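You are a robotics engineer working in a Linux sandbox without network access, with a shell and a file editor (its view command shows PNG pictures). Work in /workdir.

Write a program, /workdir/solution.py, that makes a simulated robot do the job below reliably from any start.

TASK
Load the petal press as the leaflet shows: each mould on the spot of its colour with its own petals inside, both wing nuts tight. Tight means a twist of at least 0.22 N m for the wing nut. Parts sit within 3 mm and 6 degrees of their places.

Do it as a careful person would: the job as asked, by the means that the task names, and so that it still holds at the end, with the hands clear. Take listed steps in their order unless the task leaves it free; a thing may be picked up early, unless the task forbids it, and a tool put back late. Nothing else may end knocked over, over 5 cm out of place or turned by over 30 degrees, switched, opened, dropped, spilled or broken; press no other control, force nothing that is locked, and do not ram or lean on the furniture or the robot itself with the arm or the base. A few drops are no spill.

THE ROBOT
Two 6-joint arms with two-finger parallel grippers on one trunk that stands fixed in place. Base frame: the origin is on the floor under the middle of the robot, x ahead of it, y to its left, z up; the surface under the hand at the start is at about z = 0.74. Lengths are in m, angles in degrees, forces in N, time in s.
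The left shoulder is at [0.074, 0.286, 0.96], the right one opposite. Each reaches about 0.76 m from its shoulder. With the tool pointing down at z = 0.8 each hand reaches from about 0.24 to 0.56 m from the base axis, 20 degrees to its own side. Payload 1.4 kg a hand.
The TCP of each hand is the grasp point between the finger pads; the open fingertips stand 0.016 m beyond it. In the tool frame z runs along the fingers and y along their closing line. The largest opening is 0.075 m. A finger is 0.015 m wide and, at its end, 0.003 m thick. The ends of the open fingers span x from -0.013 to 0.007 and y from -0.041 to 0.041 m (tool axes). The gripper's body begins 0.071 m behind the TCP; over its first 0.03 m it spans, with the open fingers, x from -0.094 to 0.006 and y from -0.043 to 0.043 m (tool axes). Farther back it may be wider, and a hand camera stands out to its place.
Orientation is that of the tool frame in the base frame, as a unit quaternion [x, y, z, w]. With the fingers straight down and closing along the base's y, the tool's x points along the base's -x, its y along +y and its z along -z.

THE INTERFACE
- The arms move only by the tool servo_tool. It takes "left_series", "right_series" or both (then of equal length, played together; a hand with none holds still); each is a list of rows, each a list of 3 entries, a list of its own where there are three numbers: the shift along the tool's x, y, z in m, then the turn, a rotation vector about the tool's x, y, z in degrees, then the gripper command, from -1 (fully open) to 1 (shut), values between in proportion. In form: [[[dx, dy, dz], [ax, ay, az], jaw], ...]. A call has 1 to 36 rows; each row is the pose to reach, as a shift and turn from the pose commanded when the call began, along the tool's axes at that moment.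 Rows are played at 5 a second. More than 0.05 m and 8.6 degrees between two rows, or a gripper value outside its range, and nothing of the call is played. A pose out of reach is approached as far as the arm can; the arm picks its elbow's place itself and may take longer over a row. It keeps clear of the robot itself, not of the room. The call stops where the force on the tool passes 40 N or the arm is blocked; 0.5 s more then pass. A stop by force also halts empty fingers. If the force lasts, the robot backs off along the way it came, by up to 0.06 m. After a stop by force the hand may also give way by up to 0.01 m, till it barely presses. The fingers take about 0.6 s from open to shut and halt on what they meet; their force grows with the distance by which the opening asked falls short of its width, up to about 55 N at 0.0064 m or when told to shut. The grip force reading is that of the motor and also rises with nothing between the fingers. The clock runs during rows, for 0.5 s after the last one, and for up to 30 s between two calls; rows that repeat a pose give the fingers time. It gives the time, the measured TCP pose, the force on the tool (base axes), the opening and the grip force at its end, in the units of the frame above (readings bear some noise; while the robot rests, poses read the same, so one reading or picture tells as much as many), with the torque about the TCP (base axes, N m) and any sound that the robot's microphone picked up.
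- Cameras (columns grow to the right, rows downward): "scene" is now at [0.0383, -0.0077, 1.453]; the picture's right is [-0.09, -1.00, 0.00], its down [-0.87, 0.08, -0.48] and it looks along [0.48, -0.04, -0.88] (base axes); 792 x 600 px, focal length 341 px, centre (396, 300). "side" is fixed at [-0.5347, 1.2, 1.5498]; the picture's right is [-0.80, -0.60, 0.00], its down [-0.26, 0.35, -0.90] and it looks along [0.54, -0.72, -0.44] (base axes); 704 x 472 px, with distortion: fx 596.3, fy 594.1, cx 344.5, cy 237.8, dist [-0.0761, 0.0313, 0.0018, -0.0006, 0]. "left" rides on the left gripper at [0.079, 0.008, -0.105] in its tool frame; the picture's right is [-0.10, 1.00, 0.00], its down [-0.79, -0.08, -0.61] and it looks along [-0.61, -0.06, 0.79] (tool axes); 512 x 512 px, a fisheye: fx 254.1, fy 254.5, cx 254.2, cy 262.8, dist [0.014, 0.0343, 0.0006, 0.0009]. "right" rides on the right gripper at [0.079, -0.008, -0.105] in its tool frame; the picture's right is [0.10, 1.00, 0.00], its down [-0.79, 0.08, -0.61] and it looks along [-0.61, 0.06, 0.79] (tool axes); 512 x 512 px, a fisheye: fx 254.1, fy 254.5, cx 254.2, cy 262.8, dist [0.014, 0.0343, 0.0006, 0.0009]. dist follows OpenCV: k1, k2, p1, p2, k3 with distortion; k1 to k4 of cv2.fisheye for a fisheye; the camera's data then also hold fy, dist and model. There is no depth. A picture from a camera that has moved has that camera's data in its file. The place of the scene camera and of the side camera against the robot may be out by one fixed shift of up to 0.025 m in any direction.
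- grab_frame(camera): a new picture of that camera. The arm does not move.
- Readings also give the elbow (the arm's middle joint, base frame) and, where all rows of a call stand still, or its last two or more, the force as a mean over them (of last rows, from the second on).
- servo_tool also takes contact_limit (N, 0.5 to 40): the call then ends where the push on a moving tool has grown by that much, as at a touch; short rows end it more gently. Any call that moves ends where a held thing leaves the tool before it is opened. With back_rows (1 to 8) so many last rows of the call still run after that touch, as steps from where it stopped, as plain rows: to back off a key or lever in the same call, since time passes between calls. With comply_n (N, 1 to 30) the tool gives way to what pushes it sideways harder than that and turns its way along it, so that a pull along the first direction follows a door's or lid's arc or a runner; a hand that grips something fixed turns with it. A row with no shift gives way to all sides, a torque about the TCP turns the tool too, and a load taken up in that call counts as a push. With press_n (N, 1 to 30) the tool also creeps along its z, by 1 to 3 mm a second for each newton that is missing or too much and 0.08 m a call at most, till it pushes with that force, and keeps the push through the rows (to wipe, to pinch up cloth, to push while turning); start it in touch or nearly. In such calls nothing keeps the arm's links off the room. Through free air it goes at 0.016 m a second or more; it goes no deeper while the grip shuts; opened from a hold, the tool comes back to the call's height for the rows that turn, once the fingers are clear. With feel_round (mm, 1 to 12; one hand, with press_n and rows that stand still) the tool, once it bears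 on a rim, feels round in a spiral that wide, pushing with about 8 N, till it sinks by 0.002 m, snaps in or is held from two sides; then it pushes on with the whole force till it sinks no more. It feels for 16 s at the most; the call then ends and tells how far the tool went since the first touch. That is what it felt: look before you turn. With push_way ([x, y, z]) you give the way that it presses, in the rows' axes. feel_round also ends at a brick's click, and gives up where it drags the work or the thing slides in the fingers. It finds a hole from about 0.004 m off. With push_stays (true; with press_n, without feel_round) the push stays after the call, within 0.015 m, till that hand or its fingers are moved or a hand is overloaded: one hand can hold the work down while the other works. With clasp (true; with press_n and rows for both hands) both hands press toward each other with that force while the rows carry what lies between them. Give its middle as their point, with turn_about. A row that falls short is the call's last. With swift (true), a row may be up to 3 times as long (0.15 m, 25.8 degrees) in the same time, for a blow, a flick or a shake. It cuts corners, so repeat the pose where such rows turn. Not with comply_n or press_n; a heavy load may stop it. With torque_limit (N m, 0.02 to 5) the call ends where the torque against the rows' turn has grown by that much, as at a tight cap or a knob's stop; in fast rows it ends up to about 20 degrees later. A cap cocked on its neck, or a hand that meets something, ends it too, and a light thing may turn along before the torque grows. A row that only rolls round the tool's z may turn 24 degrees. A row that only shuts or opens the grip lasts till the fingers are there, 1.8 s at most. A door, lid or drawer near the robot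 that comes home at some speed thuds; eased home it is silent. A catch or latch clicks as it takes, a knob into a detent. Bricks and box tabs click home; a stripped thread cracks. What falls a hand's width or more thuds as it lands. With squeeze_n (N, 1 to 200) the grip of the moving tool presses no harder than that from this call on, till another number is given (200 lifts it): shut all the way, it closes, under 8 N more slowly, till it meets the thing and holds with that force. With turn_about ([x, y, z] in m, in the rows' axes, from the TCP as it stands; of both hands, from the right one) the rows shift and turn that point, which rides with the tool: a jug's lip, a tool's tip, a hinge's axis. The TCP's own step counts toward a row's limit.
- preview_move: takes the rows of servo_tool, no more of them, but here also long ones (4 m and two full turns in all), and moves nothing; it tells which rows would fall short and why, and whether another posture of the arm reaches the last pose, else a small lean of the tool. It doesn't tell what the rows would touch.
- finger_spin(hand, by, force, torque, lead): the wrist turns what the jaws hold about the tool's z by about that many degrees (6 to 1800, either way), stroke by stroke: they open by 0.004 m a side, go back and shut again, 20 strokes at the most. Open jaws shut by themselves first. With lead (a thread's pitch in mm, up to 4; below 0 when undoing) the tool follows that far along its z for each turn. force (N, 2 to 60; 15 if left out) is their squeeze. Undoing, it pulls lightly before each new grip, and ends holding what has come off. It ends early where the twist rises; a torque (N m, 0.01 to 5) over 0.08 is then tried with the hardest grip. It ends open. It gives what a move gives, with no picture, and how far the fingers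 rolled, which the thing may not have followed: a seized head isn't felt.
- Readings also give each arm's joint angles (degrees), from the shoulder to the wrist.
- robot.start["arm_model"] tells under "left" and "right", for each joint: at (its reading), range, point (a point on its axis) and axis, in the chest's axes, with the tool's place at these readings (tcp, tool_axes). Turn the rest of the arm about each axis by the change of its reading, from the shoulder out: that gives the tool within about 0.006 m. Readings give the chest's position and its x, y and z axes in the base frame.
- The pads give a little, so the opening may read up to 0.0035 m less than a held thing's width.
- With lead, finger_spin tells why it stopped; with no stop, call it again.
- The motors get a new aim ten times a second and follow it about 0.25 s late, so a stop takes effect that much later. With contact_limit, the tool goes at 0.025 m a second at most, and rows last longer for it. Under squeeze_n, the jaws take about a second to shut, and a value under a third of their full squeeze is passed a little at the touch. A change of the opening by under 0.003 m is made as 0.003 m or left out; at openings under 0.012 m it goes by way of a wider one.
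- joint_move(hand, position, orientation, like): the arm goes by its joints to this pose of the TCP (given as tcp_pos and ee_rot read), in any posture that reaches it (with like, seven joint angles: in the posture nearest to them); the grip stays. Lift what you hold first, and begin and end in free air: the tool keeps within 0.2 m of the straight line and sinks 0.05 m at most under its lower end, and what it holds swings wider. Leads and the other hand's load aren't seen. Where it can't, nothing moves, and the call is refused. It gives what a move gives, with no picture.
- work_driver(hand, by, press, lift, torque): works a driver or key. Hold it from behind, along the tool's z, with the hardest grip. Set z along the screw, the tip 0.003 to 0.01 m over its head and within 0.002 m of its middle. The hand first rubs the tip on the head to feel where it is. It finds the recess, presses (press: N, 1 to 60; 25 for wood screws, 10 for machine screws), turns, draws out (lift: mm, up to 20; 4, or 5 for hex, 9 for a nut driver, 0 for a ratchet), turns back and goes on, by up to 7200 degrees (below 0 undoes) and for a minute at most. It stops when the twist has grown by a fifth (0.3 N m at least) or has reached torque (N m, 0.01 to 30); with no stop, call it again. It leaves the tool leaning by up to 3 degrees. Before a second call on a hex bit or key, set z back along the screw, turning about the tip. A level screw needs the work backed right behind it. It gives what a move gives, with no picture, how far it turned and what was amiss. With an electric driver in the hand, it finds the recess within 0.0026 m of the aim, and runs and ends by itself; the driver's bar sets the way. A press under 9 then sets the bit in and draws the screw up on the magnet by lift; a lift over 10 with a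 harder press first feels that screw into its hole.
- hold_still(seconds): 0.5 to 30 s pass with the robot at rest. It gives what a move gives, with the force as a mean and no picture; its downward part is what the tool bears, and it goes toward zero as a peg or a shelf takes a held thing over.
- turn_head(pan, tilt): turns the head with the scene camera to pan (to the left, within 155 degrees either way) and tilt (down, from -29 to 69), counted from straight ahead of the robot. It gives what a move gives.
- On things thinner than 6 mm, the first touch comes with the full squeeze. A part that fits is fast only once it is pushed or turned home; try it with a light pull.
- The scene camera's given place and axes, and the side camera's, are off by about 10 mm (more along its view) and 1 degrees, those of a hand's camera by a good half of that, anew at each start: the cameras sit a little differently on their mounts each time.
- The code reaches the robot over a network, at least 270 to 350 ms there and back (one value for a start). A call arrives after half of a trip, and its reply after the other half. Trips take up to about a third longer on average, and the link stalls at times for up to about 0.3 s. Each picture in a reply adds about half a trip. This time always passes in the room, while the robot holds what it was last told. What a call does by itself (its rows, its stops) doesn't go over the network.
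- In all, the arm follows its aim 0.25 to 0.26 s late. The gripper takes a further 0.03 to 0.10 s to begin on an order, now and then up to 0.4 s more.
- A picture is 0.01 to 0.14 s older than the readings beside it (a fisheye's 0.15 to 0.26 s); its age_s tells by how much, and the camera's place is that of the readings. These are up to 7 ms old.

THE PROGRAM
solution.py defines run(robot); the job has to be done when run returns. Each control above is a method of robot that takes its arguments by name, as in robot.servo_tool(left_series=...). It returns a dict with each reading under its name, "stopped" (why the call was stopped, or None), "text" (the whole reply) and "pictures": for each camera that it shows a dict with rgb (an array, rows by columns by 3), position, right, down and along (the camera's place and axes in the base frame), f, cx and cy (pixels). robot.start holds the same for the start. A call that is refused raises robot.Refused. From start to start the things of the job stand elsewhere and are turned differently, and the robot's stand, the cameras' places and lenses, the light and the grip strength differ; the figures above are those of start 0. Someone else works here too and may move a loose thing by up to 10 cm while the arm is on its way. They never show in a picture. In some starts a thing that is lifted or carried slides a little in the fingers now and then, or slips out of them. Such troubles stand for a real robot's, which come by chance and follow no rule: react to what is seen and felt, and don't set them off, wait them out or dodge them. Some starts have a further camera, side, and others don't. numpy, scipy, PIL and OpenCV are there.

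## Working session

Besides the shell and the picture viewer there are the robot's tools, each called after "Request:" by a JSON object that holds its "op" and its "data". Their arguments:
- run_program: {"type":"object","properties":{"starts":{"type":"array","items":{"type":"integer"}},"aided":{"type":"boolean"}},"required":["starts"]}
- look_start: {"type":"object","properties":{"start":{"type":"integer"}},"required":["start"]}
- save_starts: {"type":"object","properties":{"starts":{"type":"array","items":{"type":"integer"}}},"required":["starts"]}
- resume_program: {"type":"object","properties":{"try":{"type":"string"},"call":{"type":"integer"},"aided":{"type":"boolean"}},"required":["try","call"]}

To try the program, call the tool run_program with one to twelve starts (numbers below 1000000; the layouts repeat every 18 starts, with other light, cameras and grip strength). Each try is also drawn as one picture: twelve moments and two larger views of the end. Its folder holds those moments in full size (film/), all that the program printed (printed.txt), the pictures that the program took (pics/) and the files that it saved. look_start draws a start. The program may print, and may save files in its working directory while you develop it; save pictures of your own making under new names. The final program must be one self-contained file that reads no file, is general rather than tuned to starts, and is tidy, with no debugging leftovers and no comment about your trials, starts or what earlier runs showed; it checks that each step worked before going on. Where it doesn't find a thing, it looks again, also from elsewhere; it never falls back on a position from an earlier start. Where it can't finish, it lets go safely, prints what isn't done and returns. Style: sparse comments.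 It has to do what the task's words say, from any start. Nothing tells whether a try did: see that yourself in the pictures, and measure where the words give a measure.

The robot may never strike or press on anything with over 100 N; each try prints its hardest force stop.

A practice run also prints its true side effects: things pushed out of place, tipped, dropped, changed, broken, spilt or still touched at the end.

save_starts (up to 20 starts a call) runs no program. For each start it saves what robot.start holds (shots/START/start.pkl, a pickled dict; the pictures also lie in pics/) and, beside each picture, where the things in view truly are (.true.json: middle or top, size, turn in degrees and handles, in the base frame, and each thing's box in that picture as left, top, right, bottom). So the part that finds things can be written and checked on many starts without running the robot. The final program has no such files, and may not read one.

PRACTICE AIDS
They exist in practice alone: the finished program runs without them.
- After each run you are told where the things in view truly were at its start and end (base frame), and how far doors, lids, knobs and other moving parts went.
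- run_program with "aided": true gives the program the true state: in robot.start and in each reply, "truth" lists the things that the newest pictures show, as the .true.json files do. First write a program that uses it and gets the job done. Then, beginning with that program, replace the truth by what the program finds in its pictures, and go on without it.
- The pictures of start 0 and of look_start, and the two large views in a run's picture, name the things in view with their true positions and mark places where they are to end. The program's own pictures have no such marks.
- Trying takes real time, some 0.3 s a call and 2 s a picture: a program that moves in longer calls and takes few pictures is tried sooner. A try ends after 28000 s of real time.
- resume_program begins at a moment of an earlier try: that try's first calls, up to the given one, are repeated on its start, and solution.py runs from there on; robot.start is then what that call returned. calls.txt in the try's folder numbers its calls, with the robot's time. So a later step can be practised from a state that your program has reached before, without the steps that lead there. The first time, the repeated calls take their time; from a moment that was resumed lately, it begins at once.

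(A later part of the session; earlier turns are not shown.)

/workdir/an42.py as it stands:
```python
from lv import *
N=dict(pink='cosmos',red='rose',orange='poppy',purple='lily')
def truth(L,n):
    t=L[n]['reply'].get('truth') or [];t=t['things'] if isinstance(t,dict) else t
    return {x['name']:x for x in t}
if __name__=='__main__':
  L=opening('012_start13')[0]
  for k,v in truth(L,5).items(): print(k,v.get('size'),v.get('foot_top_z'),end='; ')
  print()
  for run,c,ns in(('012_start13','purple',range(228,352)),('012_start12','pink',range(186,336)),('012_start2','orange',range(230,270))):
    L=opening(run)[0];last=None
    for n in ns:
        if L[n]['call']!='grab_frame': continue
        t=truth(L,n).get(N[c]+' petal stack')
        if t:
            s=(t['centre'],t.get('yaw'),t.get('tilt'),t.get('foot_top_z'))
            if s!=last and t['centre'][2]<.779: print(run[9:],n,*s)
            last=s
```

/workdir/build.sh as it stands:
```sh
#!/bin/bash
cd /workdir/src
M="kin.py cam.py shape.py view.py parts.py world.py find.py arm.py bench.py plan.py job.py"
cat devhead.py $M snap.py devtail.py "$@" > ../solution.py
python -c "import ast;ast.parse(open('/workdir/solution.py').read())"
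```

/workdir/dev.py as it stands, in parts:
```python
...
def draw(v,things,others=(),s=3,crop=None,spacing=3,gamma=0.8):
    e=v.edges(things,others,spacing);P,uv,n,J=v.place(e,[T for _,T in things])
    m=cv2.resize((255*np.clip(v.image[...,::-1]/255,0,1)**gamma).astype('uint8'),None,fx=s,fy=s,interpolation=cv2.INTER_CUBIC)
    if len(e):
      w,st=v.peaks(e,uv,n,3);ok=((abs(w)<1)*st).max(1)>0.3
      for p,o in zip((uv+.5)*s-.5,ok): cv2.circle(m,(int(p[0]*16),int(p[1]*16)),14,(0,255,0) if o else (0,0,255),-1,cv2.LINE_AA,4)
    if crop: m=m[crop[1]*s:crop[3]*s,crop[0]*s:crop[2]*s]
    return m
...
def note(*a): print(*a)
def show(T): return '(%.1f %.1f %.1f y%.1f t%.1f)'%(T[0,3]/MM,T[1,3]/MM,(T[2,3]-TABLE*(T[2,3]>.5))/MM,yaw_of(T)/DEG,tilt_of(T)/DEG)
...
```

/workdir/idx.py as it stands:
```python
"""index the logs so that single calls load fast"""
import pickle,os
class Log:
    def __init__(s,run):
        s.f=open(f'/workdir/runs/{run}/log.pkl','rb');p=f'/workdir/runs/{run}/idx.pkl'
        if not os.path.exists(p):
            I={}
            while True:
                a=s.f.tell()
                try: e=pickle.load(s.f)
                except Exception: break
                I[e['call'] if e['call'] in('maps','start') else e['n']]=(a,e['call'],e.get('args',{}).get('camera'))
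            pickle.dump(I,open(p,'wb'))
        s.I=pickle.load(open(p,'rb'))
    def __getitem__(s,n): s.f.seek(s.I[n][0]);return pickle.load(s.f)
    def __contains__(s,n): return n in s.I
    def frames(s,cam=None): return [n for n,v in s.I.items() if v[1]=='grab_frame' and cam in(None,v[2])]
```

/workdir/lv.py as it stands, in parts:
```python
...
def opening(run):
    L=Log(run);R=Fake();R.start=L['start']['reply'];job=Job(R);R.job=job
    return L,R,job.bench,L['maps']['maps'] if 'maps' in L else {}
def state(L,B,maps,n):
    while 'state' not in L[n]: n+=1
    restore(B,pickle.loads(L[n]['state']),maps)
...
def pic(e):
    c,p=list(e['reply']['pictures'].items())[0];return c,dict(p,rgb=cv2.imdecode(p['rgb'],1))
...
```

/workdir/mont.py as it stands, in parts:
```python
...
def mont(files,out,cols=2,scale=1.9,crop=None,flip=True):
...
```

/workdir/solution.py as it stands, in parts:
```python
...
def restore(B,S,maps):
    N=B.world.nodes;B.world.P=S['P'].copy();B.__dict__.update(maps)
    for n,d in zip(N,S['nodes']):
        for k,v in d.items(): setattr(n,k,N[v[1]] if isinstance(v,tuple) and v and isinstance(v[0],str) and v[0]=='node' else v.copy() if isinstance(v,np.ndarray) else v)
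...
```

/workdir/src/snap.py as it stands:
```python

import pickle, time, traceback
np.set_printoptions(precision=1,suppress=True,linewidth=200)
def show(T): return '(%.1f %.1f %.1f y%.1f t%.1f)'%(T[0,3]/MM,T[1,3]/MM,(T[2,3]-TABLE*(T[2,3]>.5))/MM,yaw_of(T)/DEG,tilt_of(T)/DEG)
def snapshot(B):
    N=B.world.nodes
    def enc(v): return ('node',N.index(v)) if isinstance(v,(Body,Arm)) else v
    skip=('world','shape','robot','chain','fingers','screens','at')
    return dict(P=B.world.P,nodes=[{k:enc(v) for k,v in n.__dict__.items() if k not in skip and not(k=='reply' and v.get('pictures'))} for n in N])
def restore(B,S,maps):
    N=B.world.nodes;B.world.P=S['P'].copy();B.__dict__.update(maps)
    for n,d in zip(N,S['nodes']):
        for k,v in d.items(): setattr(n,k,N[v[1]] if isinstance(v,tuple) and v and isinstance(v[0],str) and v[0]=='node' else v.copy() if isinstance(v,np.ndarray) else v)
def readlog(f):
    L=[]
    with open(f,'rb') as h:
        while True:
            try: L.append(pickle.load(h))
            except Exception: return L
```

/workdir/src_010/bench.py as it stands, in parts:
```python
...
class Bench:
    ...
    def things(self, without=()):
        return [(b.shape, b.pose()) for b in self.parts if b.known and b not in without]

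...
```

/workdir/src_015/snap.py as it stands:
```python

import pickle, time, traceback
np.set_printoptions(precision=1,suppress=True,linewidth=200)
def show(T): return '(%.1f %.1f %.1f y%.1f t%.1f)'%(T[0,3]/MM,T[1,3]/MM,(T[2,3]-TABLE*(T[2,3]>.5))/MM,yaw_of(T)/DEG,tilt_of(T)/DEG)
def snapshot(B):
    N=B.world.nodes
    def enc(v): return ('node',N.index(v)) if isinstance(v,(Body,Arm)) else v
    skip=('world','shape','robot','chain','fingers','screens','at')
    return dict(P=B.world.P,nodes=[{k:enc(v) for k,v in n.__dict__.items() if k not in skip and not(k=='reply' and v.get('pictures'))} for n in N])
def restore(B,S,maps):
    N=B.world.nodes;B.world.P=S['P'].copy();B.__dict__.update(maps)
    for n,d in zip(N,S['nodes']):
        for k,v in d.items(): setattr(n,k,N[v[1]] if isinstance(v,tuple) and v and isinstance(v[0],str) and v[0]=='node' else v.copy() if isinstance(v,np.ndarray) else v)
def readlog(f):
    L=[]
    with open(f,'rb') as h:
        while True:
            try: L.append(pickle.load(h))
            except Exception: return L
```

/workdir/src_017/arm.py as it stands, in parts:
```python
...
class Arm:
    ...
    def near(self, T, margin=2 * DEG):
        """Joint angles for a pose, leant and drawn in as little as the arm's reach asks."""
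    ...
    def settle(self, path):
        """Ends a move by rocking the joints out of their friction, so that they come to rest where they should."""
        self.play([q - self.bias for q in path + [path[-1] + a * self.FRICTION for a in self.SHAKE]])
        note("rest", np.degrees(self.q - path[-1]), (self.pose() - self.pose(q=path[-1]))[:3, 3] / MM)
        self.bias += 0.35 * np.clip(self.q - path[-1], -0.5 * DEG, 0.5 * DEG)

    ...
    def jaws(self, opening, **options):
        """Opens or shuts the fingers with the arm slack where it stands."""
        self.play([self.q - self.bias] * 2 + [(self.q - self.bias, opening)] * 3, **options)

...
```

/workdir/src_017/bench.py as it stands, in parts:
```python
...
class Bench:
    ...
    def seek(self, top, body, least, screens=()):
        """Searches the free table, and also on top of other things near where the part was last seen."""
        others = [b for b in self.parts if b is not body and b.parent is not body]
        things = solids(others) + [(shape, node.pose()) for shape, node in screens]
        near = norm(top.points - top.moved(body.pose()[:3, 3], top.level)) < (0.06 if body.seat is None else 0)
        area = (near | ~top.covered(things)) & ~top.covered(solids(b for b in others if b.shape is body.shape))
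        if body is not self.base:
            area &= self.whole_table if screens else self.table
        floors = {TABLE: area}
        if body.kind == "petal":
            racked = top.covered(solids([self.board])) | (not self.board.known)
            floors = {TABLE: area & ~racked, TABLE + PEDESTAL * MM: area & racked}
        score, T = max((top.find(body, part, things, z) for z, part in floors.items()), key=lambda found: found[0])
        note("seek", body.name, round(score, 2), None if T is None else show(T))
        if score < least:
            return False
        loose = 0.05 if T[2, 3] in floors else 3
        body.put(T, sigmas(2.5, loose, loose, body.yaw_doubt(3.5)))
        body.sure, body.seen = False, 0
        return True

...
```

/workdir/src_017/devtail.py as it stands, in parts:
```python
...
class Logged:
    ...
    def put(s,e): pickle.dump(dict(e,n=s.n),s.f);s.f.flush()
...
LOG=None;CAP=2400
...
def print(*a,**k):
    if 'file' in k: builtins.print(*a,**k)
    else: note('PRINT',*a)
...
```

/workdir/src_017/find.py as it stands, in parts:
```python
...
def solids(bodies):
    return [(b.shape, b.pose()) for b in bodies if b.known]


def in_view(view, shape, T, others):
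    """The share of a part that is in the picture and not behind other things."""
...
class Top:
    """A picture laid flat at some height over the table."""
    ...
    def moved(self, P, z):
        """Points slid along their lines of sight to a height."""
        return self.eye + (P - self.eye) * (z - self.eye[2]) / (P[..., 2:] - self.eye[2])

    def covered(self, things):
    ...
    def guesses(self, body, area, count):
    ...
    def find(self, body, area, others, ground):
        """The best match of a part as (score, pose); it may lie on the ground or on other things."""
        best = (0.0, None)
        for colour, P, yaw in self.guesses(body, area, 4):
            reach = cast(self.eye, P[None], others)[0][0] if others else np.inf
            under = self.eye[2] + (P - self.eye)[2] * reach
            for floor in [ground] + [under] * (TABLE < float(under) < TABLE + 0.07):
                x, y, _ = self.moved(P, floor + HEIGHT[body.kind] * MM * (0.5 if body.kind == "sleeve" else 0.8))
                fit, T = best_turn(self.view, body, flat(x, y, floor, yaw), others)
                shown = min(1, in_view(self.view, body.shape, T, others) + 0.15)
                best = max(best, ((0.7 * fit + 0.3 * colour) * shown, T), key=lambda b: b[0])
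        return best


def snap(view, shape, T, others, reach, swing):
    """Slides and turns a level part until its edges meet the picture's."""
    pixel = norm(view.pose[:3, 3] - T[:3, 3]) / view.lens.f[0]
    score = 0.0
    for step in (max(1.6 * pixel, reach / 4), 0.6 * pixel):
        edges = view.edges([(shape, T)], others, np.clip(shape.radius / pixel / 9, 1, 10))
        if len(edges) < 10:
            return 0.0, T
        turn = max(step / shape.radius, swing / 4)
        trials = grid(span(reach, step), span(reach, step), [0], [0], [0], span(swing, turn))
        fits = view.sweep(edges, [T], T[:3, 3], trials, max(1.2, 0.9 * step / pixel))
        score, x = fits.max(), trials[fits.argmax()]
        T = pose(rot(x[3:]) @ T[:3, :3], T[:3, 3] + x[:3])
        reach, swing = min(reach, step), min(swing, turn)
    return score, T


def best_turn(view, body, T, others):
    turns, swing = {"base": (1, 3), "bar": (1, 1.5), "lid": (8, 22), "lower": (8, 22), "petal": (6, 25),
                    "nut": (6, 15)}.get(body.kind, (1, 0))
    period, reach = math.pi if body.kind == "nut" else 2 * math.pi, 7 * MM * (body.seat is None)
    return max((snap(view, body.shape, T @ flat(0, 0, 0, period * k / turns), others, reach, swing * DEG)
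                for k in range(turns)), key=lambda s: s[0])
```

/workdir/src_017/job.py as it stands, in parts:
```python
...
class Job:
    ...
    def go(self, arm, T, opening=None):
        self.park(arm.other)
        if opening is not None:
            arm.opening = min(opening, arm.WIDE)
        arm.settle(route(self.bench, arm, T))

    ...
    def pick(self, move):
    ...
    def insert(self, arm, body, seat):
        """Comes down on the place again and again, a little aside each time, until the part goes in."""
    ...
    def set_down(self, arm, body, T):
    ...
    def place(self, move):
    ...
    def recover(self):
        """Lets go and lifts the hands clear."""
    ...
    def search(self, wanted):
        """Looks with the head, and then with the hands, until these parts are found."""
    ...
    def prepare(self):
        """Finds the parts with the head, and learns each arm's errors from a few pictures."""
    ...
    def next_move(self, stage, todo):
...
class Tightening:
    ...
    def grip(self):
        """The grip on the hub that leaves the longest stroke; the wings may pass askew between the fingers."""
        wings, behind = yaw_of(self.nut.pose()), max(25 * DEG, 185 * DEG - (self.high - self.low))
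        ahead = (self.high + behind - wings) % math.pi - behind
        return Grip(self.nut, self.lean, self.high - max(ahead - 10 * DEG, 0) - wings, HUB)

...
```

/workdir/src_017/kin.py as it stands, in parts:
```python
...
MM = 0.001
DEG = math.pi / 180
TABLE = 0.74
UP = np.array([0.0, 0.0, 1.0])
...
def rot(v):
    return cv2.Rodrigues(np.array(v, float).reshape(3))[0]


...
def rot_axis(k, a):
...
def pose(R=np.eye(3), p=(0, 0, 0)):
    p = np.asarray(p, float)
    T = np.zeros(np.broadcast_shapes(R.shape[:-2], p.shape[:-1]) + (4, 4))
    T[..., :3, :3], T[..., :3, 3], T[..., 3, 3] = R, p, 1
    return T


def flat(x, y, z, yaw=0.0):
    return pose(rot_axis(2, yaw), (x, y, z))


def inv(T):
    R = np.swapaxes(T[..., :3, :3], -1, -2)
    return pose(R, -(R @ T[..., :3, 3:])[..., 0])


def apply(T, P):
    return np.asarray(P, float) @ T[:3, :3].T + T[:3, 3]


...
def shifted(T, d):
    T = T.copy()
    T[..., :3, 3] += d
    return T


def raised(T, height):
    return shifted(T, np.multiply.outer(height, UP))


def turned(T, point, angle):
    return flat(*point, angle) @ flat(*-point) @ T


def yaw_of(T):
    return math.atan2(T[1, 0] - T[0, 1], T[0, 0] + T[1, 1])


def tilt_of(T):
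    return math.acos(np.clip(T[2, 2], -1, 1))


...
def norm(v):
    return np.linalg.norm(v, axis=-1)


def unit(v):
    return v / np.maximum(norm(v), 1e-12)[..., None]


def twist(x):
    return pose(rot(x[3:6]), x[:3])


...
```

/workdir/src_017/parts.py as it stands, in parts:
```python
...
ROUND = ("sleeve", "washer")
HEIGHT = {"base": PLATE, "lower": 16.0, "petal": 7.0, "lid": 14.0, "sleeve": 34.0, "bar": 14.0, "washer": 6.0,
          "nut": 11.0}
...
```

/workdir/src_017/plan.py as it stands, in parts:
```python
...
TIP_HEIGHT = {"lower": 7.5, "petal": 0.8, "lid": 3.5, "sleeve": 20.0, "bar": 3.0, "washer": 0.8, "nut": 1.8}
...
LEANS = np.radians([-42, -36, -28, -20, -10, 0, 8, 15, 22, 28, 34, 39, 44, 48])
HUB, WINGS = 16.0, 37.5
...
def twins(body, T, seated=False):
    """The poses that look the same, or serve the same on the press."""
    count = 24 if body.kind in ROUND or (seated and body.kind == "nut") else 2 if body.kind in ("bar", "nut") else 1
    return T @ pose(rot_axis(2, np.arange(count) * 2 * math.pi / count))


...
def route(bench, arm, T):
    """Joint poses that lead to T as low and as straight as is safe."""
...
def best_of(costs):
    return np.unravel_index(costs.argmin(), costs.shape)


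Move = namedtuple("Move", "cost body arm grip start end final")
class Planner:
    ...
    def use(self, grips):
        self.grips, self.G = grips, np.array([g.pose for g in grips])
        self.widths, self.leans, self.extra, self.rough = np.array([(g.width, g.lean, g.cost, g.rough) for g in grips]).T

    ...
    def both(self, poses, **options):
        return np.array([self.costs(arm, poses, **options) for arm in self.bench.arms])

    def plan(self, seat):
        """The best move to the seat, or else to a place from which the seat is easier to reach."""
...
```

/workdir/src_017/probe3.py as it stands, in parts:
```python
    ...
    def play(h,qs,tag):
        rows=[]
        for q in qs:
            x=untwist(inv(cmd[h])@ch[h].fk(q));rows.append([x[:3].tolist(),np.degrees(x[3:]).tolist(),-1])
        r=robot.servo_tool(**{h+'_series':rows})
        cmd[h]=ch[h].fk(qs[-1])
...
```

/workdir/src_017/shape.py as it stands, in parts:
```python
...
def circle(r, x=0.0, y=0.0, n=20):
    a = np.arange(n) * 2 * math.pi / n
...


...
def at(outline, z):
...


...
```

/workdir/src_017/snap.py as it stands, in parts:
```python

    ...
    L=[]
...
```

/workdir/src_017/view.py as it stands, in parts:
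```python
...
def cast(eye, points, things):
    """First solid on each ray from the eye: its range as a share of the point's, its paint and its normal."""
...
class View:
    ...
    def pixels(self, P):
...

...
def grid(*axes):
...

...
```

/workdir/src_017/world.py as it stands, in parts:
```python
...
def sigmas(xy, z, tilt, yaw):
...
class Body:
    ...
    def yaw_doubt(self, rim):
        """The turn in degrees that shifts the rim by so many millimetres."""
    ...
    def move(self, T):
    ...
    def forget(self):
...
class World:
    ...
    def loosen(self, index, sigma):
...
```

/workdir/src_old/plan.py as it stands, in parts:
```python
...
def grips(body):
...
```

```bash
cd /workdir && cat ed.py; python ed.py <<'E'
    def find(self, body, area, others, ground):
        """The best match of a part as (score, pose); it may lie on the ground or on other things."""
        best = (0.0, None)
        for colour, P, yaw in self.guesses(body, area, 4):
            reach = cast(self.eye, P[None], others)[0][0] if others else np.inf
            under = self.eye[2] + (P - self.eye)[2] * reach
            for floor in [ground] + [under] * (TABLE < float(under) < TABLE + 0.07):
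                x, y, _ = self.moved(P, floor + HEIGHT[body.kind] * MM * (0.5 if body.kind == "sleeve" else 0.8))
                fit, T = best_turn(self.view, body, flat(x, y, floor, yaw), others)
                shown = min(1, in_view(self.view, body.shape, T, others) + 0.15)
                best = max(best, ((0.7 * fit + 0.3 * colour) * shown, T), key=lambda b: b[0])
        return best
==>
    def floors(self, P, others, ground):
        reach = cast(self.eye, P[None], others)[0][0] if others else np.inf
        under = self.eye[2] + (P - self.eye)[2] * reach
        return [ground] + [under] * (TABLE < float(under) < TABLE + 0.07)

    def rated(self, body, found, colour, others):
        shown = min(1, in_view(self.view, body.shape, found.pose, others) + 0.15)
        return Found((0.7 * found.score + 0.3 * colour) * shown, found.pose)

    def find(self, body, area, others, ground):
        """Matches of a part that lies level, on the ground or on other things."""
        for colour, P, yaw in self.guesses(body, area, 4):
            for floor in self.floors(P, others, ground):
                x, y, _ = self.moved(P, floor + HEIGHT[body.kind] * MM * (0.5 if body.kind == "sleeve" else 0.8))
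                yield self.rated(body, best_turn(self.view, body, flat(x, y, floor, yaw), others), colour, others)

    def find_fallen(self, body, area, others):
        """Matches of a part that is propped up, on its side or upside down."""
        shape, turns = body.shape, 1 if body.kind == "bar" else 8
        for colour, P, yaw in self.guesses(body, area, 2):
            rough = []
            for floor, k, tilt in product(self.floors(P, others, TABLE), range(turns), tumbles(body)):
                T = flat(0, 0, floor, yaw + k * math.pi / 4) @ resting(shape, tilt)
                middle = apply(T, shape.middle)
                T = shifted(T, self.moved(P, middle[2]) - middle)
                rough.append(snap(self.view, shape, T, others, 9 * MM, 2.8 * turns * DEG))
            for _, T in sorted(rough, key=lambda found: -found.score)[:8]:
                yield self.rated(body, snap_freely(self.view, shape, T, others), colour - 0.15, others)
--
    """Slides and turns a level part until its edges meet the picture's."""
==>
    """Slides a part and turns it about the vertical until its edges meet the picture's."""
--
            return 0.0, T
        turn = max(step / shape.radius, swing / 4)
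==>
            return Found(0.0, T)
        turn, middle = max(step / shape.radius, swing / 4), apply(T, shape.middle)
--
        fits = view.sweep(edges, [T], T[:3, 3], trials, max(1.2, 0.9 * step / pixel))
==>
        fits = view.sweep(edges, [T], middle, trials, max(1.2, 0.9 * step / pixel))
--
        T = pose(rot(x[3:]) @ T[:3, :3], T[:3, 3] + x[:3])
        reach, swing = min(reach, step), min(swing, turn)
    return score, T
==>
        T = shifted(turned(T, middle, x[5]), x[:3])
        reach, swing = min(reach, step), min(swing, turn)
    return Found(score, T)


def snap_freely(view, shape, T, others):
    """Also lets the part rise and tilt."""
    eye, info = view.pose, np.diag(World.NOISE / sigmas(4, 4, 10, 10) ** 2)
    for widest in (5, 3):
        edges = view.edges([(shape, T)], others, 3)
        if len(edges) >= 10:
            links = [np.zeros((6, 6)), np.kron(np.eye(2), T[:3, :3])]
            T = T @ twist(view.fit(edges, lambda x: (eye, [T @ twist(x)]), links, info, np.zeros(6),
                                   widest * 0.76 ** np.arange(6))[0])
    return snap(view, shape, T, others, 0, 0)
--
    return max((snap(view, body.shape, T @ flat(0, 0, 0, period * k / turns), others, reach, swing * DEG)
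                for k in range(turns)), key=lambda s: s[0])
==>
    return likeliest(snap(view, body.shape, T @ flat(0, 0, 0, period * k / turns), others, reach, swing * DEG)
                     for k in range(turns))
--
def cell_of(P):
==>
def likeliest(matches):
    return max(matches, key=lambda found: found.score, default=Found(0.0, None))


def resting(shape, tilt):
    """A part turned by a rotation vector, with its middle over the origin and its lowest point level with it."""
    T = pose(rot(tilt))
    return shifted(T, -np.r_[apply(T, shape.middle)[:2], apply(T, shape.corners)[:, 2].min()])


def tumbles(body):
    """The tilts in which a part may come to rest after a fall, as rotation vectors in its own axes."""
    propped = [(0, 0), *circle(18, n=8), *circle(36, n=8), *circle(77, n=4)]
    tilts = {"lower": propped + [(-167, 0)], "lid": propped + [(180, 0)], "petal": propped + list(circle(55, n=8)),
             "sleeve": [(0, 0), (90, 0)], "washer": [(0, 0), (20, 0), (40, 0), (60, 0)],
             "bar": grid((-25, 0, 25), (-6, -3, 0, 3, 6)), "nut": [(0, 0), (90, 0), (120, 0), *circle(20, n=4)]}
    rolled = [(89, 15, -15), (89, -15, 15)] * (body.kind == "nut")
    return np.radians([*at(tilts[body.kind], 0), *rolled])


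def cell_of(P):
--
LEAST = {"petal": 0.44, "sleeve": 0.65, "washer": 0.62, "nut": 0.65}
==>
LEAST = {"petal": 0.44, "sleeve": 0.65, "washer": 0.62, "nut": 0.65}
Found = namedtuple("Found", "score pose")
--
from collections import namedtuple
==>
from collections import namedtuple
from itertools import product
--
        """Searches the free table, and also on top of other things near where the part was last seen."""
==>
        """Searches the free table and on top of things near the part's last place; failing that, it has fallen."""
--
        if body is not self.base:
            area &= self.whole_table if screens else self.table
        floors = {TABLE: area}
==>
        table = self.whole_table if screens else self.table
        if body is not self.base:
            area &= table
        floors = {TABLE: area}
--
        score, T = max((top.find(body, part, things, z) for z, part in floors.items()), key=lambda found: found[0])
        note("seek", body.name, round(score, 2), None if T is None else show(T))
        if score < least:
            return False
        loose = 0.05 if T[2, 3] in floors else 3
        body.put(T, sigmas(2.5, loose, loose, body.yaw_doubt(3.5)))
        body.sure, body.seen = False, 0
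==>
        score, T = found = likeliest(f for z, part in floors.items() for f in top.find(body, part, things, z))
        note("seek", body.name, round(score, 2), None if T is None else show(T))
        if score < 0.8 and self.mapped is not None and body is not self.base:
            area = table & ~top.covered(solids(b for b in others if b.paint == body.paint))
            score, T = likeliest([found, *(f for f in top.find_fallen(body, area, things) if f.score > 0.6)])
            note("seek fallen", body.name, round(score, 2), None if T is None else show(T))
        if score < least:
            return False
        loose = 0.05 if T[2, 3] in floors else 3
        body.put(T, sigmas(2.5, loose, 1.6 * loose, body.yaw_doubt(3.5)))
        body.sure, body.seen = body.fallen(), 0
--
    def missed(self):
==>
    def fallen(self):
        return tilt_of(self.pose()) > (2 if self.kind == "bar" else 9) * DEG

    def missed(self):
--
def holds_of(body):
==>
class Pinch:
    """A grip on a fallen part: the fingers close along a line through it, given in the room's axes."""
    cost, rough = 0.0, 0.01

    def __init__(self, body, lean, across, point, width):
        ahead = unit(np.cross(UP, across))
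        R = np.c_[ahead, across, np.cross(ahead, across)] @ rot_axis(1, -lean)
        G = pose(R, point - R @ ((FRONT + BACK) / 2, 0, TIP - 3) * MM)
        tips = apply(G, grid((FRONT, BACK), (-width / 2 - 4, width / 2 + 4), [TIP]) * MM)
        self.pose = self.square = inv(body.pose()) @ raised(G, max(0, TABLE + 0.5 * MM - tips[:, 2].min()))
        self.lean, self.width, self.narrowest = lean, width * MM, width * MM


def pinches_of(body):
    lines = [(T @ flat(x * MM, y * MM, 0.6 * HEIGHT[body.kind] * MM, turn), width)
             for T in twins(body, body.pose()) for turn, width, _, (x, y) in holds_of(body)]
    for turn in (math.pi / 2, -math.pi / 2):
        if body.kind == "nut":
            lines.append((body.pose() @ flat(0, 0, 16.5 * MM, turn), WINGS))
        elif body.kind == "sleeve":
            lines.append((body.pose() @ pose(rot_axis(0, turn), body.shape.middle), HEIGHT["sleeve"]))
    return [Pinch(body, lean, unit(T[:3, 1] * (1, 1, body.kind != "nut")), T[:3, 3], width)
            for T, width in lines for lean in LEANS if abs(T[2, 1]) < (0.3 if body.kind in ROUND else 0.72)]


def holds_of(body):
--
        body, starts, ends = self.body, twins(self.body, self.body.pose()), twins(self.body, seat, True)
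==>
        if self.body.fallen():
            return self.righting()
        body, starts, ends = self.body, twins(self.body, self.body.pose()), twins(self.body, seat, True)
--
    def sweep(self):
==>
    def righting(self):
        """The best move that sets a fallen part on its foot, or else on its side, or else somewhere more open."""
        body, start, spots = self.body, self.body.pose(), self.spots()
        self.use(pinches_of(body))
        picks, spots = self.both(start[None]), spots[::len(spots) // 40 + 1].reshape(-1, 4, 4)
        axis, angle = unit(np.cross(start[2, :3], UP)), tilt_of(start)
        tilts = [axis * a * DEG for a in (0, 8, 15, 24, 32)[:3 if body.kind == "sleeve" else 5]]
        tilts += [(0, math.pi / 2, 0), (0, -math.pi / 2, 0)] * (angle > 140 * DEG) + [axis * angle] * (angle > 70 * DEG)
        moves = []
        for tilt in tilts:
            ends = spots @ resting(body.shape, tilt)
            costs = picks + self.both(ends) + 20 * norm(tilt) + 5 * norm((ends - start)[:, None, :3, 3])
            a, n, k = best_of(costs)
            moves.append(Move(costs[a, n, k], body, self.bench.arms[a], self.grips[k], start, ends[n], False))
        return min(moves, key=lambda move: move.cost)

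    def sweep(self):
--
        self.go(arm, raised(body.pose() @ grip.pose, 0.035), grip.width + 0.03)
==>
        T = body.pose() @ grip.pose
        over = apply(body.pose(), body.shape.corners)[:, 2].max() - apply(T, TIPS)[:, 2].min() + 6 * MM
        self.go(arm, raised(T, max(0.035, over + 0.009)), grip.width + 0.03)
--
        arm.settle([arm.near(raised(T, body.shape.corners[:, 2].max() + (6 - TIP_HEIGHT[body.kind]) * MM), 0.0)])
==>
        arm.settle([arm.near(raised(T, over), 0.0)])
--
TIP, FRONT, BACK = 16.0, 6.0, -7.9
==>
TIP, FRONT, BACK = 16.0, 6.0, -7.9
TIPS = np.array([(FRONT, 0, TIP), (BACK, 0, TIP)]) * MM
--
apply(G, np.array([(FRONT, 0, TIP), (BACK, 0, TIP)]) * MM)[:, 2].min()
==>
apply(G, TIPS)[:, 2].min()
--
apply(inv(body.local), np.array([(FRONT, 0, TIP), (BACK, 0, TIP)]) * MM)[:, 2].min()
==>
apply(inv(body.local), TIPS)[:, 2].min()
--
        x, y, _ = body.pose()[:3, 3]
        body.put(flat(x, y, T[2, 3], yaw_of(body.pose())), sigmas(2, 0.05, 0.05, body.yaw_doubt(2)))
==>
        if tilt_of(T) < 45 * DEG:
            level = flat(*body.pose()[:2, 3], apply(T, body.shape.corners)[:, 2].min(), yaw_of(body.pose()))
            body.put(level, sigmas(2, 0.05, 0.05, body.yaw_doubt(2)))
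        else:
            self.world.loosen(body.at, sigmas(2, 2, 4, body.yaw_doubt(2)))
--
                   - 9 * (m.body.parent is self.base))
==>
                   - 600 * apply(m.start, m.body.shape.middle)[2])
E
cat > an60.py <<'E'
from lv import *
import dev
run=sys.argv[1];L,R,B,maps=opening(run);name=sys.argv[2];ims=[]
for n in map(int,sys.argv[3:]):
    while L[n]['call']!='grab_frame': n+=1
    c,p=pic(L[n]);v=View(p);restore(B,pickle.loads(L[n+1]['state']),maps);a=B.arms[c=='right'];v.pose=(B.head if c=='scene' else a.camera).pose()
    b=[b for b in B.parts if b.name.startswith(name)][0];b.forget();t=time.time();print(n,c)
    ok=B.seek(Top(v),b,0.5,() if c=='scene' else a.screens);print(round(time.time()-t,1))
    u=v.pixels(b.pose()[:3,3][None])[0].astype(int);h=30 if c=='scene' else 75;u=np.clip(u,h,np.array(v.lens.size)-h)
    ims.append(draw(v,solids(B.parts),[],300//(2*h),(u[0]-h,u[1]-h,u[0]+h,u[1]+h)))
    if ok and b.fallen():
        t=time.time();m=Planner(B,b).plan(None);print('  plan',round(m.cost,1),m.arm.name,round(m.grip.lean/DEG),m.grip.width,show(m.end),round(time.time()-t,1))
mont(ims,'a.png',min(6,len(ims)),1,flip=False)
E
python an60.py 017_start39 "yellow lower" 36 39 65 67 195; python - <<'E'
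import sys;sys.path.insert(0,'/workdir')
from an42 import *
L=opening('017_start39')[0];print([v for k,v in truth(L,65).items() if 'yellow' in k]);print(norm(circle(77,n=4)),norm(circle(18,n=8)),norm(circle(20,n=4)))
E
```

```text
"""ed.py < script ; edits: old text, '==>' , new text, '--' between edits; the source file is found by itself"""
import sys,re
t=sys.stdin.read();open('/workdir/last.ed','w').write(t)
F={p:open(p).read() for p in ['/workdir/src/%s.py'%f for f in 'kin cam shape view parts world find arm bench plan job snap devtail'.split()]}
for e in re.split(r'^--\n',t,flags=re.M):
    a,b=re.split(r'^==>\n',e,flags=re.M)
    if b: a,b=a[:-1],b[:-1]
    assert sum(s.count(a) for s in F.values())==1,([s.count(a) for s in F.values()],a[:90])
    F={p:s.replace(a,b) for p,s in F.items()}
for p,s in F.items(): compile(s,p,'exec')
for p,s in F.items(): open(p,'w').write(s)
36 right
seek yellow lower mould 0.5 (370.7 72.2 0.0 y-29.9 t0.0)
seek fallen yellow lower mould 0.5 (370.7 72.2 0.0 y-29.9 t0.0)
5.7
39 scene
seek yellow lower mould 0.85 (369.8 70.1 0.0 y-31.6 t0.0)
0.3
65 right
seek yellow lower mould 0.5 (370.6 67.6 0.0 y-24.5 t0.0)
seek fallen yellow lower mould 0.72 (368.4 70.2 9.3 y-28.9 t20.2)
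2.9
  plan 5.4 left 0 0.054 (400.0 120.0 0.0 y-30.0 t0.0) 25.6
67 right
seek yellow lower mould 0.54 (370.6 67.9 0.0 y-24.5 t0.0)
seek fallen yellow lower mould 0.8 (367.7 70.5 9.0 y-28.7 t20.9)
3.1
  plan 5.4 left 0 0.054 (400.0 120.0 0.0 y-30.0 t0.0) 25.9
195 right
seek yellow lower mould 0.49 (306.2 77.6 14.1 y128.4 t0.0)
seek fallen yellow lower mould 0.49 (306.2 77.6 14.1 y128.4 t0.0)
6.4
[{'name': 'yellow lower mould', 'centre': [0.36, 0.081, 0.76], 'size': [0.044, 0.054, 0.027], 'yaw': -27.0, 'tilt': 21, 'foot_top_z': [0.74, 0.78]}, {'name': 'yellow mould lid', 'centre': [0.305, 0.089, 0.747], 'size': [0.044, 0.054, 0.014], 'yaw': -142.0, 'tilt': 0, 'foot_top_z': [0.74, 0.754]}]
[90.2 90.2 90.2 90.2] [18.7 18.7 18.7 18.7 18.7 18.7 18.7 18.7] [23.4 23.4 23.4 23.4]
```

View /workdir/a.png

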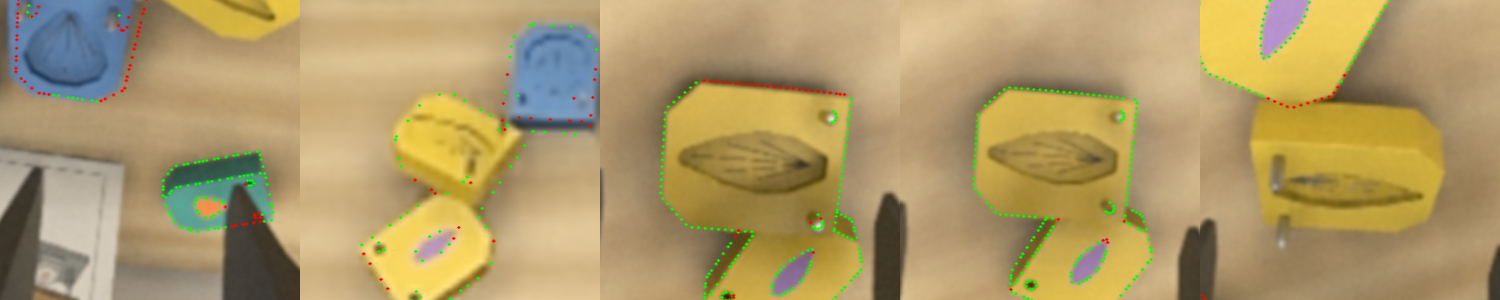

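```bash
cd /workdir && cat > an61.py <<'E'
from lv import *
import dev
def cands(L,B,maps,n,name,show_n=3,verbose=True):
    while L[n]['call']!='grab_frame': n+=1
    c,p=pic(L[n]);v=View(p);restore(B,pickle.loads(L[n+1]['state']),maps);a=B.arms[c=='right'];v.pose=(B.head if c=='scene' else a.camera).pose()
    b=[b for b in B.parts if b.name.startswith(name)][0];b.forget();top=Top(v)
    others=[o for o in B.parts if o is not b];things=solids(others)+([] if c=='scene' else [(s,nd.pose()) for s,nd in a.screens])
    area=(B.table if c=='scene' else B.whole_table)&~top.covered(solids(o for o in others if o.paint==b.paint))
    G=top.guesses(b,area,2)
    if verbose: print(n,c,[(round(float(g[0]),2),g[1][:2]/MM) for g in G])
    F=sorted(top.find_fallen(b,area,things),key=lambda f:-f.score);ims=[]
    for f in F[:show_n]:
        if verbose: print('   ',round(f.score,2),show(f.pose),round(snap(v,b.shape,f.pose,things,0,0).score,2))
        u=v.pixels(apply(f.pose,b.shape.middle)[None])[0].astype(int);h=30 if c=='scene' else 75;u=np.clip(u,h,np.array(v.lens.size)-h)
        ims.append(draw(v,[(b.shape,f.pose)],things,300//(2*h),(u[0]-h,u[1]-h,u[0]+h,u[1]+h)))
    return ims
if __name__=='__main__':
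    L,R,B,maps=opening(sys.argv[1]);ims=[]
    for n in map(int,sys.argv[3:]): ims+=cands(L,B,maps,n,sys.argv[2])
    mont(ims,'a.png',min(6,len(ims)),1,flip=False)
E
python an61.py 017_start39 "yellow lower" 36 195
```

```text
36 right [(0.55, array([368.,  64.])), (0.41, array([392.,  64.]))]
    0.59 (366.3 71.7 6.8 y-28.7 t20.1) 0.67
    0.59 (366.3 71.7 6.8 y-28.7 t20.2) 0.67
    0.55 (365.8 71.5 7.8 y-28.7 t20.4) 0.68
195 right [(0.5, array([372.,  72.])), (0.43, array([344.,  64.]))]
    0.58 (366.1 70.0 6.1 y-28.3 t19.6) 0.68
    0.53 (364.1 72.0 7.8 y156.6 t19.6) 0.61
    0.45 (365.3 68.3 10.7 y-30.4 t39.4) 0.49
```

View /workdir/a.png

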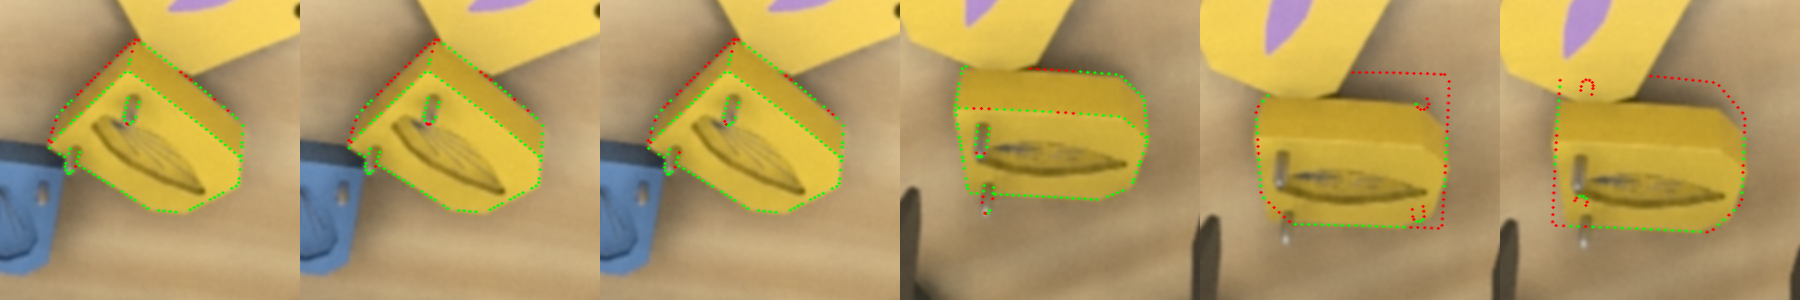

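```bash
cd /workdir && python ed.py <<'E'
    """Also lets the part rise and tilt."""
==>
    """Also lets the part rise and tilt; the score is the share of its edges that the picture confirms."""
--
        if len(edges) >= 10:
            links = [np.zeros((6, 6)), np.kron(np.eye(2), T[:3, :3])]
            T = T @ twist(view.fit(edges, lambda x: (eye, [T @ twist(x)]), links, info, np.zeros(6),
                                   widest * 0.76 ** np.arange(6))[0])
    return snap(view, shape, T, others, 0, 0)
==>
        if len(edges) < 10:
            return Found(0.0, T)
        links, windows = [np.zeros((6, 6)), np.kron(np.eye(2), T[:3, :3])], widest * 0.76 ** np.arange(6)
        x, _, good = view.fit(edges, lambda x: (eye, [T @ twist(x)]), links, info, np.zeros(6), windows)
        T = T @ twist(x)
    return Found(np.average(good, weights=edges.weight), T)
--
                yield self.rated(body, snap_freely(self.view, shape, T, others), colour - 0.15, others)
==>
                score, T = snap_freely(self.view, shape, T, others)
                yield self.rated(body, Found(score - 0.06 * min(tilt_of(T), 1), T), (colour + score) / 2, others)
--
        if score < 0.8 and self.mapped is not None and body is not self.base:
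==>
        if score < least + 0.1 * bool(screens) and self.mapped is not None and not body.known:
--
(f for f in top.find_fallen(body, area, things) if f.score > 0.6)
==>
(f for f in top.find_fallen(body, area, things) if f.score > 0.64)
--
        moves = []
        for tilt in tilts:
            ends = spots @ resting(body.shape, tilt)
            costs = picks + self.both(ends) + 20 * norm(tilt) + 5 * norm((ends - start)[:, None, :3, 3])
            a, n, k = best_of(costs)
            moves.append(Move(costs[a, n, k], body, self.bench.arms[a], self.grips[k], start, ends[n], False))
        return min(moves, key=lambda move: move.cost)
==>
        best = Move(np.inf, body, None, None, start, start, False)
        for tilt in tilts:
            if len(spots) and best.cost > picks.min() + 4 + 20 * norm(tilt):
                ends = spots @ resting(body.shape, tilt)
                costs = picks + self.both(ends) + 20 * norm(tilt) + 5 * norm((ends - start)[:, None, :3, 3])
                a, n, k = best_of(costs)
                if costs[a, n, k] < best.cost:
                    best = Move(costs[a, n, k], body, self.bench.arms[a], self.grips[k], start, ends[n], False)
        return best
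E
python an60.py 017_start39 "yellow lower" 36 39 65 67 195
cat > an62.py <<'E'
"""plan rightings for synthetic fallen poses"""
from lv import *
import dev
L,R,B,maps=opening('017_start39');state(L,B,maps,18);rng=np.random.default_rng(1)
for b,tilts in((B.sleeves[0],[1]*5),(B.nuts[0],[1,1,2,2,7,8]),(B.lids[0],[17,18,19,21]),(B.lowers[0],[17,21]),(B.petals[0],[17,18,10]),(B.washers[0],[2])):
    keep=b.local.copy()
    for k in tilts:
        sp=Planner(B,b).spots();sp=sp[(abs(sp[:,0,1,3]+.1)<.3)&(sp[:,0,0,3]<.45)].reshape(-1,4,4);b.local=sp[rng.integers(len(sp))]@resting(b.shape,tumbles(b)[k])
        t=time.time();m=Planner(B,b).plan(None)
        if m.arm is None: print(b.name,show(b.pose()),'NONE');continue
        print(b.name,show(b.pose()),'plan',round(m.cost,1),m.arm.name,round(m.grip.lean/DEG),m.grip.width,show(m.end),'tool tilt',round(180-tilt_of(m.end@m.grip.pose)/DEG),round(time.time()-t,1))
    b.local=keep
E
python an62.py
```

```text
36 right
seek yellow lower mould 0.5 (370.7 72.2 0.0 y-29.9 t0.0)
seek fallen yellow lower mould 0.74 (366.3 71.7 6.8 y-28.7 t20.2)
5.7
  plan 5.4 left 0 0.054 (380.0 100.0 0.0 y-120.0 t0.0) 5.8
39 scene
seek yellow lower mould 0.85 (369.8 70.1 0.0 y-31.6 t0.0)
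0.3
65 right
seek yellow lower mould 0.5 (370.6 67.6 0.0 y-24.5 t0.0)
seek fallen yellow lower mould 0.92 (368.4 70.2 9.3 y-28.9 t20.2)
3.0
  plan 5.4 left 0 0.054 (400.0 120.0 0.0 y-30.0 t0.0) 5.5
67 right
seek yellow lower mould 0.54 (370.6 67.9 0.0 y-24.5 t0.0)
seek fallen yellow lower mould 0.96 (367.9 70.4 9.9 y-28.8 t21.5)
2.8
  plan 5.4 left 0 0.054 (400.0 120.0 0.0 y-30.0 t0.0) 5.5
195 right
seek yellow lower mould 0.49 (306.2 77.6 14.1 y128.4 t0.0)
seek fallen yellow lower mould 0.81 (366.1 70.0 6.1 y-28.3 t19.6)
6.3
  plan 5.4 left 8 0.054 (400.0 100.0 0.0 y-30.0 t0.0) 5.8
sleeve 1 (303.0 -40.0 8.9 y90.0 t90.0) plan 36.7 right 0 0.034 (308.5 -85.3 8.9 y-30.0 t90.0) tool tilt 0 28.2
sleeve 1 (328.5 125.3 8.9 y-150.0 t90.0) plan 9.2 left 39 0.0175 (280.0 260.0 0.0 y0.0 t0.0) tool tilt 51 3.5
sleeve 1 (345.3 28.5 8.9 y60.0 t90.0) plan 40.2 left 34 0.0175 (320.0 37.0 8.9 y0.0 t90.0) tool tilt 37 23.1
sleeve 1 (431.5 -365.3 8.9 y30.0 t90.0) plan 13.9 right -28 0.0175 (396.2 -357.8 2.3 y60.0 t15.0) tool tilt 48 12.9
sleeve 1 (257.0 -320.0 8.9 y-90.0 t90.0) plan 36.9 right 0 0.034 (274.7 -288.5 8.9 y-120.0 t90.0) tool tilt 0 22.7
nut 1 (249.2 -160.0 8.0 y90.0 t90.0) plan 14.9 right -20 0.0375 (240.0 -204.4 3.3 y180.0 t24.0) tool tilt 46 4.5
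nut 1 (385.4 89.3 8.0 y-30.0 t90.0) plan 15.5 left 28 0.0375 (260.0 262.8 2.1 y0.0 t15.0) tool tilt 47 3.0
nut 1 (424.7 -348.1 12.5 y-150.0 t120.0) NONE
nut 1 (271.9 -35.3 12.5 y60.0 t120.0) plan 47.4 right 0 0.0375 (295.3 -8.1 12.5 y150.0 t120.0) tool tilt 0 5.2
nut 1 (280.0 129.3 8.0 y160.9 t89.9) NONE
nut 1 (409.3 -354.6 8.0 y-40.9 t89.9) plan 11.2 right 34 0.0375 (498.9 -441.0 1.1 y150.0 t8.0) tool tilt 48 1.8
white lid (296.5 186.1 27.1 y30.0 t90.2) plan 11.0 left -36 0.044 (260.0 221.0 3.8 y0.0 t8.0) tool tilt 46 1.5
white lid (303.5 -86.1 22.1 y120.0 t90.2) plan 8.6 right -42 0.054 (320.0 -60.0 0.0 y60.0 t0.0) tool tilt 48 0.7
white lid (383.5 -393.9 27.1 y150.0 t90.2) plan 7.9 right -42 0.044 (360.0 -360.0 0.0 y-60.0 t0.0) tool tilt 48 0.7
white lid (300.0 -100.0 14.0 y0.0 t180.0) plan 39.3 right -36 0.054 (320.0 -67.0 22.0 y-90.0 t90.0) tool tilt 54 3.0
white lower mould (320.0 -46.6 27.1 y0.0 t90.2) plan 11.6 right 44 0.044 (500.0 -460.0 0.0 y150.0 t0.0) tool tilt 46 1.6
white lower mould (342.6 181.5 22.0 y120.0 t167.0) plan 40.9 left 44 0.054 (333.3 208.4 22.0 y-120.0 t90.0) tool tilt 46 2.7
pink petal stack (318.3 -17.0 21.0 y30.0 t90.2) plan 12.0 right -36 0.024 (260.0 -160.5 2.9 y180.0 t8.0) tool tilt 46 2.9
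pink petal stack (240.0 -163.5 12.0 y90.0 t90.2) plan 9.0 right -42 0.042 (240.0 -180.0 0.0 y90.0 t0.0) tool tilt 48 0.9
pink petal stack (238.5 -298.5 10.2 y0.0 t37.4) plan 5.7 right 0 0.024 (260.0 -160.0 0.0 y180.0 t0.0) tool tilt 28 5.2
washer 1 (401.9 -340.0 7.5 y-90.0 t40.0) plan 6.1 right 22 0.0232 (400.0 -340.0 0.0 y180.0 t0.0) tool tilt 17 8.4
```

```bash
cd /workdir && python ed.py <<'E'
        best = Move(np.inf, body, None, None, start, start, False)
==>
        best, onward = Move(np.inf, body, None, None, start, start, False), np.inf
--
                costs = picks + self.both(ends) + 20 * norm(tilt) + 5 * norm((ends - start)[:, None, :3, 3])
==>
                costs = self.both(ends) + 20 * norm(tilt)
                if norm(tilt) < 45 * DEG:
                    onward = np.minimum(onward, costs.min((0, 1)))
                else:
                    costs += np.minimum(costs + onward, 80).min((0, 2), keepdims=True)
                costs += picks + 5 * norm((ends - start)[:, None, :3, 3])
E
python an62.py | head -11
cat > src/x5.py <<'E'
def main(job):
    global CAP
    s=int(os.getcwd().split('start')[-1]);CAP=1500;B=job.bench;rng=np.random.default_rng(s);job.prepare()
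    k=s%4
    seq=[[B.sleeves[0],B.nuts[0],B.lowers[k]],[B.nuts[0],B.petals[k],B.sleeves[0]],[B.lids[k],B.sleeves[0],B.petals[k]],
         [B.petals[k],B.lowers[k],B.nuts[0]],[B.sleeves[0],B.washers[0],B.lids[k]],[B.bar,B.nuts[0],B.petals[k]]][s%6]
    def hold(body):
        stage=[st for st in job.stages if body in st][0]
        for i in range(7):
            try:
                if B.changed or not body.known: job.search([body])
                move=job.next_move(stage,[body]);job.failures.append(move)
                if body.fallen(): job.place(move);job.failures.pop();note('RIGHTED',body.name,body.known,show(body.pose()),body.support)
                else: job.pick(move);job.failures.pop();return move
            except Trouble as t: print(t);job.recover()
    def drop(move):
        arm,body=move.arm,move.body
        if body.kind in('sleeve','nut'):
            path=route(B,arm,raised(move.end,.08)@inv(body.local));n=min(rng.integers(2,12),max(len(path)-5,1))
            arm.play(path[:n]+[(q,arm.width+.012) for q in path[n:n+3]])
        else:
            near=[b for b in(*B.lids,*B.lowers,B.base,B.board) if b is not body and b.known]
            near.sort(key=lambda b:norm((b.pose()-body.pose())[:2,3])-b.shape.radius*.6);o=near[rng.integers(2)]
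            C=apply(o.pose(),o.shape.rows[:,:3]);C=C[np.argsort(norm((C-body.pose()[:3,3])[:,:2]))[:len(C)//4]];c=C[rng.integers(len(C))]
            T=body.pose().copy();T[:2,3]=c[:2]+.006*unit((c-o.pose()[:3,3])[:2]);T[2,3]=TABLE+rng.uniform(.04,.07)+.05*(body.kind=='bar')
            if body.kind=='bar': T[:2,3]=body.pose()[:2,3]+(.05,0)
            job.go(arm,T@inv(body.local));arm.jaws(arm.width+.012)
        note('DROPPED',body.name,show(body.pose()))
    for body in seq:
        for rep in range(3):
            move=hold(body);note('HOLD',body.name,rep,move is not None);builtins.print(body.name,rep,move is not None,round(LOG.t),end='; ')
            if move is None: break
            try:
                if rep==2: job.set_down(move.arm,body,move.start);break
                drop(move)
            except Trouble as t: print(t)
            move.arm.jaws(0.0);job.recover()
E
./build.sh x5.py
```

```text
sleeve 1 (303.0 -40.0 8.9 y90.0 t90.0) plan 75.2 left 0 0.034 (308.5 -114.7 8.9 y-150.0 t90.0) tool tilt 0 26.3
sleeve 1 (328.5 125.3 8.9 y-150.0 t90.0) plan 9.2 left 39 0.0175 (280.0 260.0 0.0 y0.0 t0.0) tool tilt 51 3.9
sleeve 1 (345.3 28.5 8.9 y60.0 t90.0) plan 78.6 left 34 0.0175 (328.5 34.7 8.9 y-30.0 t90.0) tool tilt 37 28.4
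sleeve 1 (431.5 -365.3 8.9 y30.0 t90.0) plan 13.9 right -28 0.0175 (396.2 -357.8 2.3 y60.0 t15.0) tool tilt 48 15.3
sleeve 1 (257.0 -320.0 8.9 y-90.0 t90.0) plan 75.9 right 0 0.034 (428.5 -425.3 8.9 y-30.0 t90.0) tool tilt 0 27.4
nut 1 (249.2 -160.0 8.0 y90.0 t90.0) plan 14.9 right -20 0.0375 (240.0 -204.4 3.3 y180.0 t24.0) tool tilt 46 4.8
nut 1 (385.4 89.3 8.0 y-30.0 t90.0) plan 15.5 left 28 0.0375 (260.0 262.8 2.1 y0.0 t15.0) tool tilt 47 3.0
nut 1 (424.7 -348.1 12.5 y-150.0 t120.0) NONE
nut 1 (271.9 -35.3 12.5 y60.0 t120.0) plan 107.9 right 0 0.0375 (300.0 -9.3 12.5 y180.0 t120.0) tool tilt 0 5.0
nut 1 (280.0 129.3 8.0 y160.9 t89.9) NONE
nut 1 (409.3 -354.6 8.0 y-40.9 t89.9) plan 11.2 right 34 0.0375 (498.9 -441.0 1.1 y150.0 t8.0) tool tilt 48 2.2
```

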